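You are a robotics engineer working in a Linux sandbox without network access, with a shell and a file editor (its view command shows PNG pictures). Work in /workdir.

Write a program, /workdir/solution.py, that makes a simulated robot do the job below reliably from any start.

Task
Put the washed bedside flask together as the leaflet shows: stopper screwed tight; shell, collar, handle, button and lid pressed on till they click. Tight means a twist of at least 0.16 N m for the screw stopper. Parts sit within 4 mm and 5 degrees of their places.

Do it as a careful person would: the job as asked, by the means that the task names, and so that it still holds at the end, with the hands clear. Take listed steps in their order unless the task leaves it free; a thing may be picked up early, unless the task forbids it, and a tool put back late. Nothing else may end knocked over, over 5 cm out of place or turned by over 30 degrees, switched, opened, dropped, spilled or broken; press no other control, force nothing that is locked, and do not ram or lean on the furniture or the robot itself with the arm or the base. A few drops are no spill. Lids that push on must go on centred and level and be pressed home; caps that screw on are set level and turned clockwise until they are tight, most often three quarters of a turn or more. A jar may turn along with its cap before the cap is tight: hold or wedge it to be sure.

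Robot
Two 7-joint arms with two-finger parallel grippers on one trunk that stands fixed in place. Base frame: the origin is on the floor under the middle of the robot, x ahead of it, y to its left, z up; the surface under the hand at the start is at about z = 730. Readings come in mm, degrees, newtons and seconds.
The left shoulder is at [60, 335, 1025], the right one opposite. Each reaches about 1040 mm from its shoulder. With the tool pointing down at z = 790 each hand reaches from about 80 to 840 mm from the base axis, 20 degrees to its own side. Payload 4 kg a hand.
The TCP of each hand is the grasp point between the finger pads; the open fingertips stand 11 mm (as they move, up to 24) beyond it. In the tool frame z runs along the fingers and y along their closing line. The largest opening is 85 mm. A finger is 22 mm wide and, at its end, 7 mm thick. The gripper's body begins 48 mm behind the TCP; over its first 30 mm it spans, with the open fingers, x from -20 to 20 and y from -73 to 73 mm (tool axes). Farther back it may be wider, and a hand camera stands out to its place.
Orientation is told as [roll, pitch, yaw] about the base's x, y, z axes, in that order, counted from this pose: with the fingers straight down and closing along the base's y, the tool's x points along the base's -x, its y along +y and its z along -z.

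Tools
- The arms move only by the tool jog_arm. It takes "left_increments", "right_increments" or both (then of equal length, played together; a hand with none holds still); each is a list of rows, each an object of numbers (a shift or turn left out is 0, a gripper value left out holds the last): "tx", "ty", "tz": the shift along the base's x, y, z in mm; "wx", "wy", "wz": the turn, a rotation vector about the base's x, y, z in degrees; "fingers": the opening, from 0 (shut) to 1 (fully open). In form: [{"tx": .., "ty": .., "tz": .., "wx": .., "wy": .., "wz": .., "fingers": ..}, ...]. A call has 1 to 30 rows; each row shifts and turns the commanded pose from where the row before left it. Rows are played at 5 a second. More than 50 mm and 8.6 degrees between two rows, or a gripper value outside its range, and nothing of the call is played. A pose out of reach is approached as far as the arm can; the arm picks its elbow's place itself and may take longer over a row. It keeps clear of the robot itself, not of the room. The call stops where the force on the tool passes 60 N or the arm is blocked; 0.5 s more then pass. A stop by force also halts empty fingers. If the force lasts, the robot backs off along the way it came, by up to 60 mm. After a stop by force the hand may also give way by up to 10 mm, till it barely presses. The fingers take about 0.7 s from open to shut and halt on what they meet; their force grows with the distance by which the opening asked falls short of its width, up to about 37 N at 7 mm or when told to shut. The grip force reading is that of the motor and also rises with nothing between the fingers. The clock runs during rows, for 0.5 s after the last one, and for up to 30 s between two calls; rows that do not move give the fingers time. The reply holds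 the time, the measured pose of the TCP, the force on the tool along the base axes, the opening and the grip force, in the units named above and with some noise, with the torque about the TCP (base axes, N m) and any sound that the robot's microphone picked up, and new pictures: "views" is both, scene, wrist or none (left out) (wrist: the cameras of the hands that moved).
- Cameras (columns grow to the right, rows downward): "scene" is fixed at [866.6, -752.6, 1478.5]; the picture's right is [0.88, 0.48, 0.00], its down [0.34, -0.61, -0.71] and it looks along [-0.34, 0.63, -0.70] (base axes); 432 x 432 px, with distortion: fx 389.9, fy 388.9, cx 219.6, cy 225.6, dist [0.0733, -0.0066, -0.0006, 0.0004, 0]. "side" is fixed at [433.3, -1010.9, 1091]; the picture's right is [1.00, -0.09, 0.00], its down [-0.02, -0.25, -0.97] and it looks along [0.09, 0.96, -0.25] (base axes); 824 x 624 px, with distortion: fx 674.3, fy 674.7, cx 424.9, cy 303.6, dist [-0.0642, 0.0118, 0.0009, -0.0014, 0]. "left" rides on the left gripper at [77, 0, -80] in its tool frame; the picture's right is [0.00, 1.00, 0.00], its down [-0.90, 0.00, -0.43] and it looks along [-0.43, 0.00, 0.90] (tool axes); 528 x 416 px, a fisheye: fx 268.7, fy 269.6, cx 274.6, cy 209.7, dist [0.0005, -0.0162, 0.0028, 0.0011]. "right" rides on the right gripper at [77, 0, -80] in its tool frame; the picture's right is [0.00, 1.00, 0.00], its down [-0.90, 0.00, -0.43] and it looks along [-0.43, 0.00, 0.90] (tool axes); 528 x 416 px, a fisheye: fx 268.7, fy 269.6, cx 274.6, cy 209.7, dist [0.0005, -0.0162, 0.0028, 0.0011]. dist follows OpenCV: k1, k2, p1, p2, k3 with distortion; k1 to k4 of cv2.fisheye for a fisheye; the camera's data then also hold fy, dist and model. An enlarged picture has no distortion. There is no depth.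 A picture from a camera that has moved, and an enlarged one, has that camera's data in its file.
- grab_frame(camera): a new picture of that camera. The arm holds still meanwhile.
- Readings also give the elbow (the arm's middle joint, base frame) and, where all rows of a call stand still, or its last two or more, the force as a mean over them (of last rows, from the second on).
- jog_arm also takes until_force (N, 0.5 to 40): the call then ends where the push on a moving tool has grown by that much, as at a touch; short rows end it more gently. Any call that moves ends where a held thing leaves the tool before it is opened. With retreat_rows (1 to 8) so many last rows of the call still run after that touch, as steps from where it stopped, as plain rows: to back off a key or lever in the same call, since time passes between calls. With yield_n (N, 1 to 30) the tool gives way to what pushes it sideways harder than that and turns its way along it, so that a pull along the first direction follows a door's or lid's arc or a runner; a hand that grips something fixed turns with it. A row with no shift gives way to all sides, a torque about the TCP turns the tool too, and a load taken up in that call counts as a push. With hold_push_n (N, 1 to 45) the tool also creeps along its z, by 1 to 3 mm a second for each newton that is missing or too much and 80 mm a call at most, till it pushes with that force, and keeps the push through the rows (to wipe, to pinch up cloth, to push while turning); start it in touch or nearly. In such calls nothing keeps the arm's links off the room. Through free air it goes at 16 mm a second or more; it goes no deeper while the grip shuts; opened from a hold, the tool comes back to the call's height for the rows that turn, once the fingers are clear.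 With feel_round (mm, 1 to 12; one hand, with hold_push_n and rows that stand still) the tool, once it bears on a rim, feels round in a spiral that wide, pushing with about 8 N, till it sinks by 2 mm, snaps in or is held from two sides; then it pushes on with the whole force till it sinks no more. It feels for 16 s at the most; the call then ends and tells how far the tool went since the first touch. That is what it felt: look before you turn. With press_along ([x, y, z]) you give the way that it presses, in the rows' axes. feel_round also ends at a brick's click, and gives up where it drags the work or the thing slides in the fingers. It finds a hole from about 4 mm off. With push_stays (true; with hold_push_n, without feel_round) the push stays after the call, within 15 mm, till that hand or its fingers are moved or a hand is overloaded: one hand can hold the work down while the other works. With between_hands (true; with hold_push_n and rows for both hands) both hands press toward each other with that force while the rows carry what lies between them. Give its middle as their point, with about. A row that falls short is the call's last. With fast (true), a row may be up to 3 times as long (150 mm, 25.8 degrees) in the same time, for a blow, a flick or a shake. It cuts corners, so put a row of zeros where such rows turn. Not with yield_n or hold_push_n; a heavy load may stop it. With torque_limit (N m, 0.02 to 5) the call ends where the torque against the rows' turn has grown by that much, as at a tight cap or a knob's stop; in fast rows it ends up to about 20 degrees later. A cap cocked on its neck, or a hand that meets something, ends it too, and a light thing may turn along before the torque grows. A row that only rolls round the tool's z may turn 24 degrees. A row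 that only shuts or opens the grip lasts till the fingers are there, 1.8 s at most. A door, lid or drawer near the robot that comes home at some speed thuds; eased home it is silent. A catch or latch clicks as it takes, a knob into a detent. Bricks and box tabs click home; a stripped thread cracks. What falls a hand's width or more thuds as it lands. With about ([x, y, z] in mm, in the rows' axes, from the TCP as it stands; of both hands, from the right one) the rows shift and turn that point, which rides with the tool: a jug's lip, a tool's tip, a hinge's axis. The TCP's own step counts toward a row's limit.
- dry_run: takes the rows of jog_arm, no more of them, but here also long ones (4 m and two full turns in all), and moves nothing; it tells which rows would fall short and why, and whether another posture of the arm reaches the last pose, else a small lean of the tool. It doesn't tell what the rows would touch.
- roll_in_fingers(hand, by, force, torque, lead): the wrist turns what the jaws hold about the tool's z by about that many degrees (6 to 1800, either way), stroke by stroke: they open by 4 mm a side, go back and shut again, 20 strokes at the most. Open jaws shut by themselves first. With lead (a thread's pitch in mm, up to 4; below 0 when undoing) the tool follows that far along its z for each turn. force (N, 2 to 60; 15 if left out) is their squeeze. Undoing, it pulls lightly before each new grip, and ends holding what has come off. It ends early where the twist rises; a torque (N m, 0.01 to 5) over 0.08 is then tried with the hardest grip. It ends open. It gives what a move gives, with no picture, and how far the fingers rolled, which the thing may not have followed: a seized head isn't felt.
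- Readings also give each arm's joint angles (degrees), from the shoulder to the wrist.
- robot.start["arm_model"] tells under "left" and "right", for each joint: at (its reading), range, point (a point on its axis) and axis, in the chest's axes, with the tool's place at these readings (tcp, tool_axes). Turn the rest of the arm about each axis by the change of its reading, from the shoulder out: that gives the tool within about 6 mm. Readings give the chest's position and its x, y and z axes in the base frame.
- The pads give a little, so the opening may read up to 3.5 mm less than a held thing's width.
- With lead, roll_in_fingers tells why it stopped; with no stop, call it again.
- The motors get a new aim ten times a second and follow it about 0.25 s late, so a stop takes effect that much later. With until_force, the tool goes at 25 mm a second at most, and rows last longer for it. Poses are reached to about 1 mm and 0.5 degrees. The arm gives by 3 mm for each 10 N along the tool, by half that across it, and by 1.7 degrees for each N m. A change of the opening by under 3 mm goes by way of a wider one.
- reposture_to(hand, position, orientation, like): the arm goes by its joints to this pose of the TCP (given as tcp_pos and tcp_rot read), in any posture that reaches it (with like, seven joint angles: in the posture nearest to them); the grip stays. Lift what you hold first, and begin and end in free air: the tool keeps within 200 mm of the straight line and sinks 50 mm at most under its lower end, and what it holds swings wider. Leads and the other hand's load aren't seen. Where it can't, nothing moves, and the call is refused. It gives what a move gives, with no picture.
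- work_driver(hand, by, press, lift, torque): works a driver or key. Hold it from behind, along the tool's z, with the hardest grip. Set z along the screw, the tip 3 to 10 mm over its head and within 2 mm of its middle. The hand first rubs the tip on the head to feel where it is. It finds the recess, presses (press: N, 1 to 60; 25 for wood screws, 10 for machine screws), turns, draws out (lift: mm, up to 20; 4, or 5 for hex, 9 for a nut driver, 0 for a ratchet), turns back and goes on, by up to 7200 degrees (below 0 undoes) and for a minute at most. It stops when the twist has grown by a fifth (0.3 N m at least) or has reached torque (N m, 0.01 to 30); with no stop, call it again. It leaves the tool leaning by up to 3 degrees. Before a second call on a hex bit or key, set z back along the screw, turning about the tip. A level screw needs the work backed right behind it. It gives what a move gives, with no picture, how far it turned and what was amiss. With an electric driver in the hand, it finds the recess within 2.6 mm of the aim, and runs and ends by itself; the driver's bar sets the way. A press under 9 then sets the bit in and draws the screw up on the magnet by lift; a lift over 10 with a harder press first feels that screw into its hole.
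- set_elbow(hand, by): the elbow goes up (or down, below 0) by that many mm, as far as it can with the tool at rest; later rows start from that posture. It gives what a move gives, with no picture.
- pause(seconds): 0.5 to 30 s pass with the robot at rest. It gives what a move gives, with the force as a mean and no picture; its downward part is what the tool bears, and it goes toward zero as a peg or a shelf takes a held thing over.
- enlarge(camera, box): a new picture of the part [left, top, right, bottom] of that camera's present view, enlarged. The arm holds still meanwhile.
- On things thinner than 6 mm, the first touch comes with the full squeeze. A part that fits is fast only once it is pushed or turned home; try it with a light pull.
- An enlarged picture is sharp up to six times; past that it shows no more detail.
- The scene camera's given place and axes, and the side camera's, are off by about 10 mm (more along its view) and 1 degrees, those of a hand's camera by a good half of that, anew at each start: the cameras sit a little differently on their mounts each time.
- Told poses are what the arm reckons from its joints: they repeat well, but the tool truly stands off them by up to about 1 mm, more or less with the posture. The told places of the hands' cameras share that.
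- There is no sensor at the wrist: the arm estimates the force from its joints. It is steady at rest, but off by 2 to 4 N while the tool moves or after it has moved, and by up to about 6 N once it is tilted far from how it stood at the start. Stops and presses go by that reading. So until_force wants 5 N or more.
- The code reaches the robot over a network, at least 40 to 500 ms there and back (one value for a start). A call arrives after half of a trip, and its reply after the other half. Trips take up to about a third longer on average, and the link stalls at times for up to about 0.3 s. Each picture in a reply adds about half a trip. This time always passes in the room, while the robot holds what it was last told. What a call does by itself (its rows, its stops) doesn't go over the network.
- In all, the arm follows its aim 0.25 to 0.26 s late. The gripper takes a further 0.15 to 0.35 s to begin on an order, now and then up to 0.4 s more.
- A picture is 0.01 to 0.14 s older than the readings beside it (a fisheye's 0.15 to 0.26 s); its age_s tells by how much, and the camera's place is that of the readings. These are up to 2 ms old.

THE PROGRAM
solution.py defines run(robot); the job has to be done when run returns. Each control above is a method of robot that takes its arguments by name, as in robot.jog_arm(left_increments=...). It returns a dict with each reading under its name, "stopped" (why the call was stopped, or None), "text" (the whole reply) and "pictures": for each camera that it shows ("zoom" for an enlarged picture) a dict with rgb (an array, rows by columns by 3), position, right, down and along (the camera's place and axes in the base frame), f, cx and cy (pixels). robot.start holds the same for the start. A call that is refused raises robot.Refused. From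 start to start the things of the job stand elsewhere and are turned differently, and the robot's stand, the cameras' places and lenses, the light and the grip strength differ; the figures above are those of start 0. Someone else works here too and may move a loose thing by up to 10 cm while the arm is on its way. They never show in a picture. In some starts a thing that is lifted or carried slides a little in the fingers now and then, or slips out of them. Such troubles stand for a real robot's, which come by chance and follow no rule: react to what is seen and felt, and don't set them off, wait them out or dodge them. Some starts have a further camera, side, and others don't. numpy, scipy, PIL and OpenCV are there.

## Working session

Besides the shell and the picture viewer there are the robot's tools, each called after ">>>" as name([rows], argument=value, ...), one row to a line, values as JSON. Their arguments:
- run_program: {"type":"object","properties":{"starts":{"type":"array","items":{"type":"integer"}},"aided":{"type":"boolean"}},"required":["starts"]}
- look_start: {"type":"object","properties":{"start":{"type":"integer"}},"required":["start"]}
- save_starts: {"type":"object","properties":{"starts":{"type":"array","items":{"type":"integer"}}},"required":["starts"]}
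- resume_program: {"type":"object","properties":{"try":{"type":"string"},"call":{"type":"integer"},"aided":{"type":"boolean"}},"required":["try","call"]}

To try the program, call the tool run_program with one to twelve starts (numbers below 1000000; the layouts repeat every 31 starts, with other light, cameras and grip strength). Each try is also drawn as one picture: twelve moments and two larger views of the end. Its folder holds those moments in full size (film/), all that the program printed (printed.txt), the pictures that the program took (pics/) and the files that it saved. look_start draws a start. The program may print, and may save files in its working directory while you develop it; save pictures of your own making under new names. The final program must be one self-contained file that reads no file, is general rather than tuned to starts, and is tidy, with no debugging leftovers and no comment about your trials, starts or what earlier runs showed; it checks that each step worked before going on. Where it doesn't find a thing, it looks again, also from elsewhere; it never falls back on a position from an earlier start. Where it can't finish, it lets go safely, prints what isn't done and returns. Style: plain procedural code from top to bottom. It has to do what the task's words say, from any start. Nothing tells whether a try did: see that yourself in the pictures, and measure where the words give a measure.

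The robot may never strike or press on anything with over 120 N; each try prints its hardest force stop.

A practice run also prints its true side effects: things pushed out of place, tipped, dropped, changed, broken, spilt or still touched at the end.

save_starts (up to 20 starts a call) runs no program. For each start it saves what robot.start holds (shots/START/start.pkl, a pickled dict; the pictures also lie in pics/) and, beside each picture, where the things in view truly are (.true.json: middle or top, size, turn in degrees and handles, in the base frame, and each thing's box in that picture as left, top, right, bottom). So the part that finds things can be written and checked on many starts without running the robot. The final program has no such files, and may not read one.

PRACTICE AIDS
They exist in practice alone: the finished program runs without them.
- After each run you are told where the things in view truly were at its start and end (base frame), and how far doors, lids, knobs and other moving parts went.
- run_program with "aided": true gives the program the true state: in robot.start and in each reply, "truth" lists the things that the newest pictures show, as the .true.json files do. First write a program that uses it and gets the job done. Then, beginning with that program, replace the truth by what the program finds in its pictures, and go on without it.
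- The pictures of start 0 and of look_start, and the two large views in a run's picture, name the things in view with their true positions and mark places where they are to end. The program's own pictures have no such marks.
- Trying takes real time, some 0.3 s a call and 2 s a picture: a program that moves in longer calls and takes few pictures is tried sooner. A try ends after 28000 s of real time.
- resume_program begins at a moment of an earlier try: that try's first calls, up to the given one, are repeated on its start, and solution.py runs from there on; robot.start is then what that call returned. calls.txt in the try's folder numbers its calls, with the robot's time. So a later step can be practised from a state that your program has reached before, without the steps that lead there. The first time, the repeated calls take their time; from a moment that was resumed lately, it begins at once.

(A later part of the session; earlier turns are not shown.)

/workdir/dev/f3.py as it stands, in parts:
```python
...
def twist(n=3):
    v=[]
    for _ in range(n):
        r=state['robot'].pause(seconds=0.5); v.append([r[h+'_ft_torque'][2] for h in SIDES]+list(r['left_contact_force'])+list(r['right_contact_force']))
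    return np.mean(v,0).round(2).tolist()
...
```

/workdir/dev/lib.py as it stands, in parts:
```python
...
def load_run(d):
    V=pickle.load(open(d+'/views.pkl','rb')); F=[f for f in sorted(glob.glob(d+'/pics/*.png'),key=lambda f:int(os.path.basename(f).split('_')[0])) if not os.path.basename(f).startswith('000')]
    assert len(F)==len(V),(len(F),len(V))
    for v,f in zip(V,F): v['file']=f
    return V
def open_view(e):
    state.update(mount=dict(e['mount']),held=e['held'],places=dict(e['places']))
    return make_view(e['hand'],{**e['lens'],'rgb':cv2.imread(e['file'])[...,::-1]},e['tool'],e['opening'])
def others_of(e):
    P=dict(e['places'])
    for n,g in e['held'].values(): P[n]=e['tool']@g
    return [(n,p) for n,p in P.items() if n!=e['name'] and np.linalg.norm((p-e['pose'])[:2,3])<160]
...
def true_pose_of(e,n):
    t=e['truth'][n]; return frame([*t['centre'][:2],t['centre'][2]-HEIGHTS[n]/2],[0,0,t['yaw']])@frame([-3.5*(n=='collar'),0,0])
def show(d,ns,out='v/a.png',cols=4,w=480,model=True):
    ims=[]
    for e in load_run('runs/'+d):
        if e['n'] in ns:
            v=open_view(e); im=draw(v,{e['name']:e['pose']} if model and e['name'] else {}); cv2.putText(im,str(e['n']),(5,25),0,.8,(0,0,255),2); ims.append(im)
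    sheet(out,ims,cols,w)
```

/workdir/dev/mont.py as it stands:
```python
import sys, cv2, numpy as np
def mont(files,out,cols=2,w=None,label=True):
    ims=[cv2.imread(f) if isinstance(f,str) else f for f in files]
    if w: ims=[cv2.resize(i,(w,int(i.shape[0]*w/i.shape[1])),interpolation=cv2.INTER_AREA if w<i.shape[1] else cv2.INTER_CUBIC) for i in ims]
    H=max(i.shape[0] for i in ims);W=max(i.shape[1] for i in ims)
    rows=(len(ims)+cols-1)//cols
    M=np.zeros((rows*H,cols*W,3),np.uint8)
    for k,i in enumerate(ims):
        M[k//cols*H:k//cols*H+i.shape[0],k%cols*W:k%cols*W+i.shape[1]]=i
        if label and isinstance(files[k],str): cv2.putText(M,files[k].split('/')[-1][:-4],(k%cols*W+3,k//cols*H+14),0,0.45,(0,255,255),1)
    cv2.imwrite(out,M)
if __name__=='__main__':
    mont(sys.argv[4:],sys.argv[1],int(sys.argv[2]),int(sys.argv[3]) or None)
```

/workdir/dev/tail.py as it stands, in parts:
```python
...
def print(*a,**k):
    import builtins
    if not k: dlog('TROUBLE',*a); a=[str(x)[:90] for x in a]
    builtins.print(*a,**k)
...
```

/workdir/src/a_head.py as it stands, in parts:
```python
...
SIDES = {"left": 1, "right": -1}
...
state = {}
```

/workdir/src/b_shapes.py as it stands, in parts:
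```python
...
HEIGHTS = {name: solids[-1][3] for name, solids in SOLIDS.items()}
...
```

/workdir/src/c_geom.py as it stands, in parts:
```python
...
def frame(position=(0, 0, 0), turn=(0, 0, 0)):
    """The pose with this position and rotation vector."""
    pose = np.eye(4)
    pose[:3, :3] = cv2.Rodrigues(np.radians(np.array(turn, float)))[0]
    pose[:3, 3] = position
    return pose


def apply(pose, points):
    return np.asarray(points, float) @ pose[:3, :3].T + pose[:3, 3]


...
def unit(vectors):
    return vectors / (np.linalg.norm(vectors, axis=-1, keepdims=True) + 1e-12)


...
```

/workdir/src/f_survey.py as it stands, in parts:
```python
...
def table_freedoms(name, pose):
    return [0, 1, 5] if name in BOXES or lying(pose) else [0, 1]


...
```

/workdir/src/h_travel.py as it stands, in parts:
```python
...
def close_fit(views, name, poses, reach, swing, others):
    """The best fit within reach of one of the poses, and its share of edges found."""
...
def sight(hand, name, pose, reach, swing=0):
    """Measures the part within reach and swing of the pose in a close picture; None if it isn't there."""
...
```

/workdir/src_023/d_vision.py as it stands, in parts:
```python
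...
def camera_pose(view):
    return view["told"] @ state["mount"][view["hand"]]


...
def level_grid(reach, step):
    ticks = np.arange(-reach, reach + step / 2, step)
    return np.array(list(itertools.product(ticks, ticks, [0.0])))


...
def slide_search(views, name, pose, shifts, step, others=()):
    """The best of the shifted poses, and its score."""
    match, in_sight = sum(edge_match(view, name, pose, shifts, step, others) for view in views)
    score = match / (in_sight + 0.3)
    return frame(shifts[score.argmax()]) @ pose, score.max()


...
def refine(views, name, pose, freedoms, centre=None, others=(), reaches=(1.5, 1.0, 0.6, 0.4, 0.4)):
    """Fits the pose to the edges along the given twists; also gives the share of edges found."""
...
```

View /workdir/v/a.png

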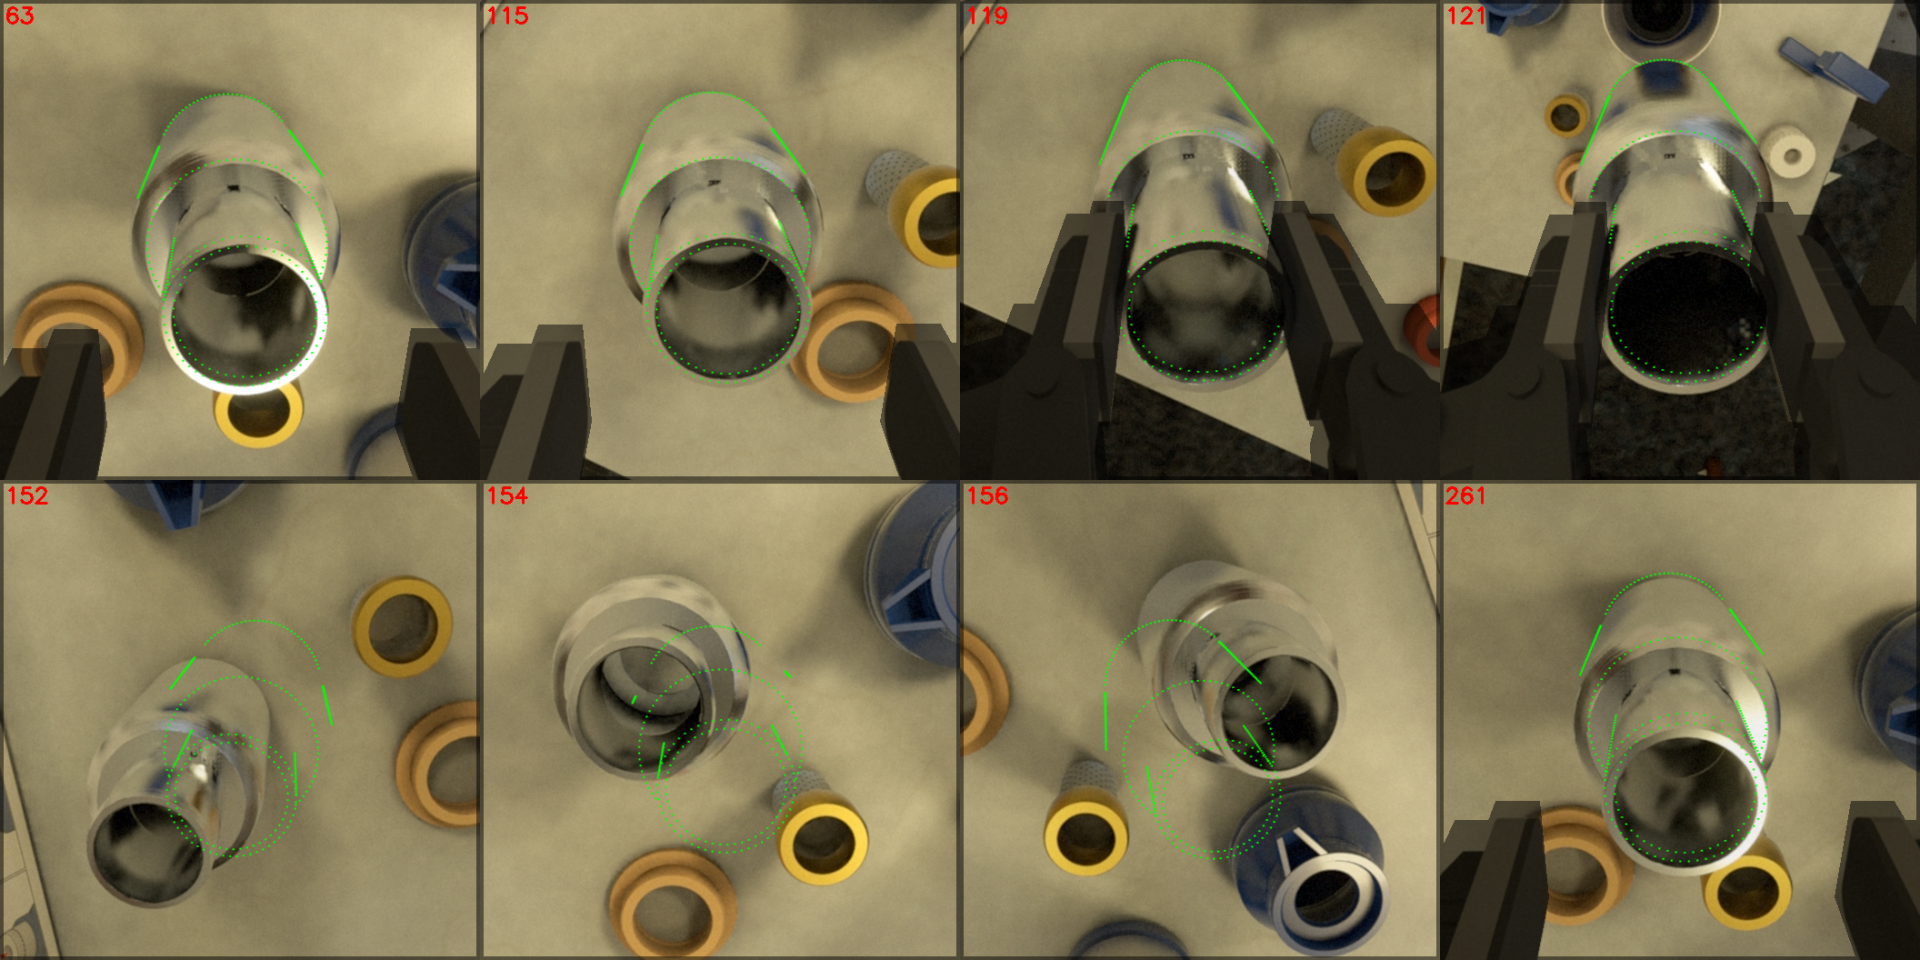

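```bash
cd /workdir && export OPENBLAS_NUM_THREADS=1
cat > dev/q35.py <<'E'
exec(open('/workdir/dev/lib.py').read())
np.set_printoptions(precision=1)
def depth(view,name,pose,others):
    cam=camera_pose(view); ray=unit(apply(pose,[0,0,HEIGHTS[name]])-cam[:3,3])
    shifts=np.vstack([level_grid(2,.5)+d*ray for d in range(-5,6)])
    free,sh=refine([view],name,slide_search([view],name,pose,shifts,.7,others)[0],np.eye(6)[[2,*table_freedoms(name,pose)]],others=others)
    return (free-pose)[2,3]/cam[2,2],sh
for d in sys.argv[1:]:
    V=load_run(d); M=None; out={h:[] for h in SIDES}; E=[]
    for e in V:
        by=e.get('by',[])
        if 'check_grip' in by or not('sight' in by or 'take' in by) or e['name'] not in e['truth']: continue
        v=open_view(e); n=e['name']; o=others_of(e); h=e['hand']; M=M or dict(e['mount']); T=true_pose_of(e,n)
        if np.linalg.norm((T-e['pose'])[:3,3])>12: continue
        p0,s0=close_fit([v],n,[e['pose']],8,180,o)
        state['mount']=M
        p,s=close_fit([v],n,[e['pose']],8,180,o); off,sh=depth(v,n,p,o)
        if sh>.45: M[h]=M[h]@frame((0,0,-.5*np.clip(off,-4,4)))
        p1,s1=close_fit([v],n,[p],2,4,o)
        out[h].append(f'{n[:3]}{off:+.1f}'); E.append([np.linalg.norm((p0-T)[:2,3]),np.linalg.norm((p1-T)[:2,3]),s0,s1,sh])
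    E=np.array(E); print(d[5:],'err',*E[:,:2].mean(0).round(2),'share',*E[:,2:].mean(0).round(2),'min',*E[:,2:].min(0).round(2),flush=True)
    for h in SIDES: print('   ',h[0],round((M[h]-e['mount'][h])[2,3],1),*out[h][:22])
E
(python dev/q35.py runs/027_start1[4056] > v/s0.txt 2>&1 & python dev/q35.py runs/027_start13 runs/025_start{1,9,20} > v/s1.txt 2>&1; wait); cat v/s0.txt v/s1.txt
```

```text
Traceback (most recent call last):
  File "/workdir/dev/q35.py", line 15, in <module>
    p0,s0=close_fit([v],n,[e['pose']],8,180,o)
          ~~~~~~~~~^^^^^^^^^^^^^^^^^^^^^^^^^^^
  File "src/h_travel.py", line 114, in close_fit
    pose = best_yaw(views, name, pose, swing, [other for other in others if other[0] != "handle"])
  File "src/h_travel.py", line 106, in best_yaw
    return max((pose @ frame(turn=(0, 0, yaw)) for yaw in sorted(range(-swing, swing + 1, 2), key=abs)), key=match)
  File "src/h_travel.py", line 104, in match
    pieces = [(name, turned)] + [("handle", seat_pose("handle", turned))] * (name != "handle" and "handle" in state["built"])
                                                                                                              ~~~~~^^^^^^^^^
KeyError: 'built'
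Traceback (most recent call last):
  File "/workdir/dev/q35.py", line 15, in <module>
    p0,s0=close_fit([v],n,[e['pose']],8,180,o)
          ~~~~~~~~~^^^^^^^^^^^^^^^^^^^^^^^^^^^
  File "src/h_travel.py", line 114, in close_fit
    pose = best_yaw(views, name, pose, swing, [other for other in others if other[0] != "handle"])
  File "src/h_travel.py", line 106, in best_yaw
    return max((pose @ frame(turn=(0, 0, yaw)) for yaw in sorted(range(-swing, swing + 1, 2), key=abs)), key=match)
  File "src/h_travel.py", line 104, in match
    pieces = [(name, turned)] + [("handle", seat_pose("handle", turned))] * (name != "handle" and "handle" in state["built"])
                                                                                                              ~~~~~^^^^^^^^^
KeyError: 'built'
```

```bash
cd /workdir && wc -l src/*.py
```

```text
   30 src/a_head.py
   83 src/b_shapes.py
  155 src/c_geom.py
  191 src/d_vision.py
   89 src/e_motion.py
  196 src/f_survey.py
  316 src/g_plan.py
  218 src/h_travel.py
  383 src/i_job.py
 1661 total
```

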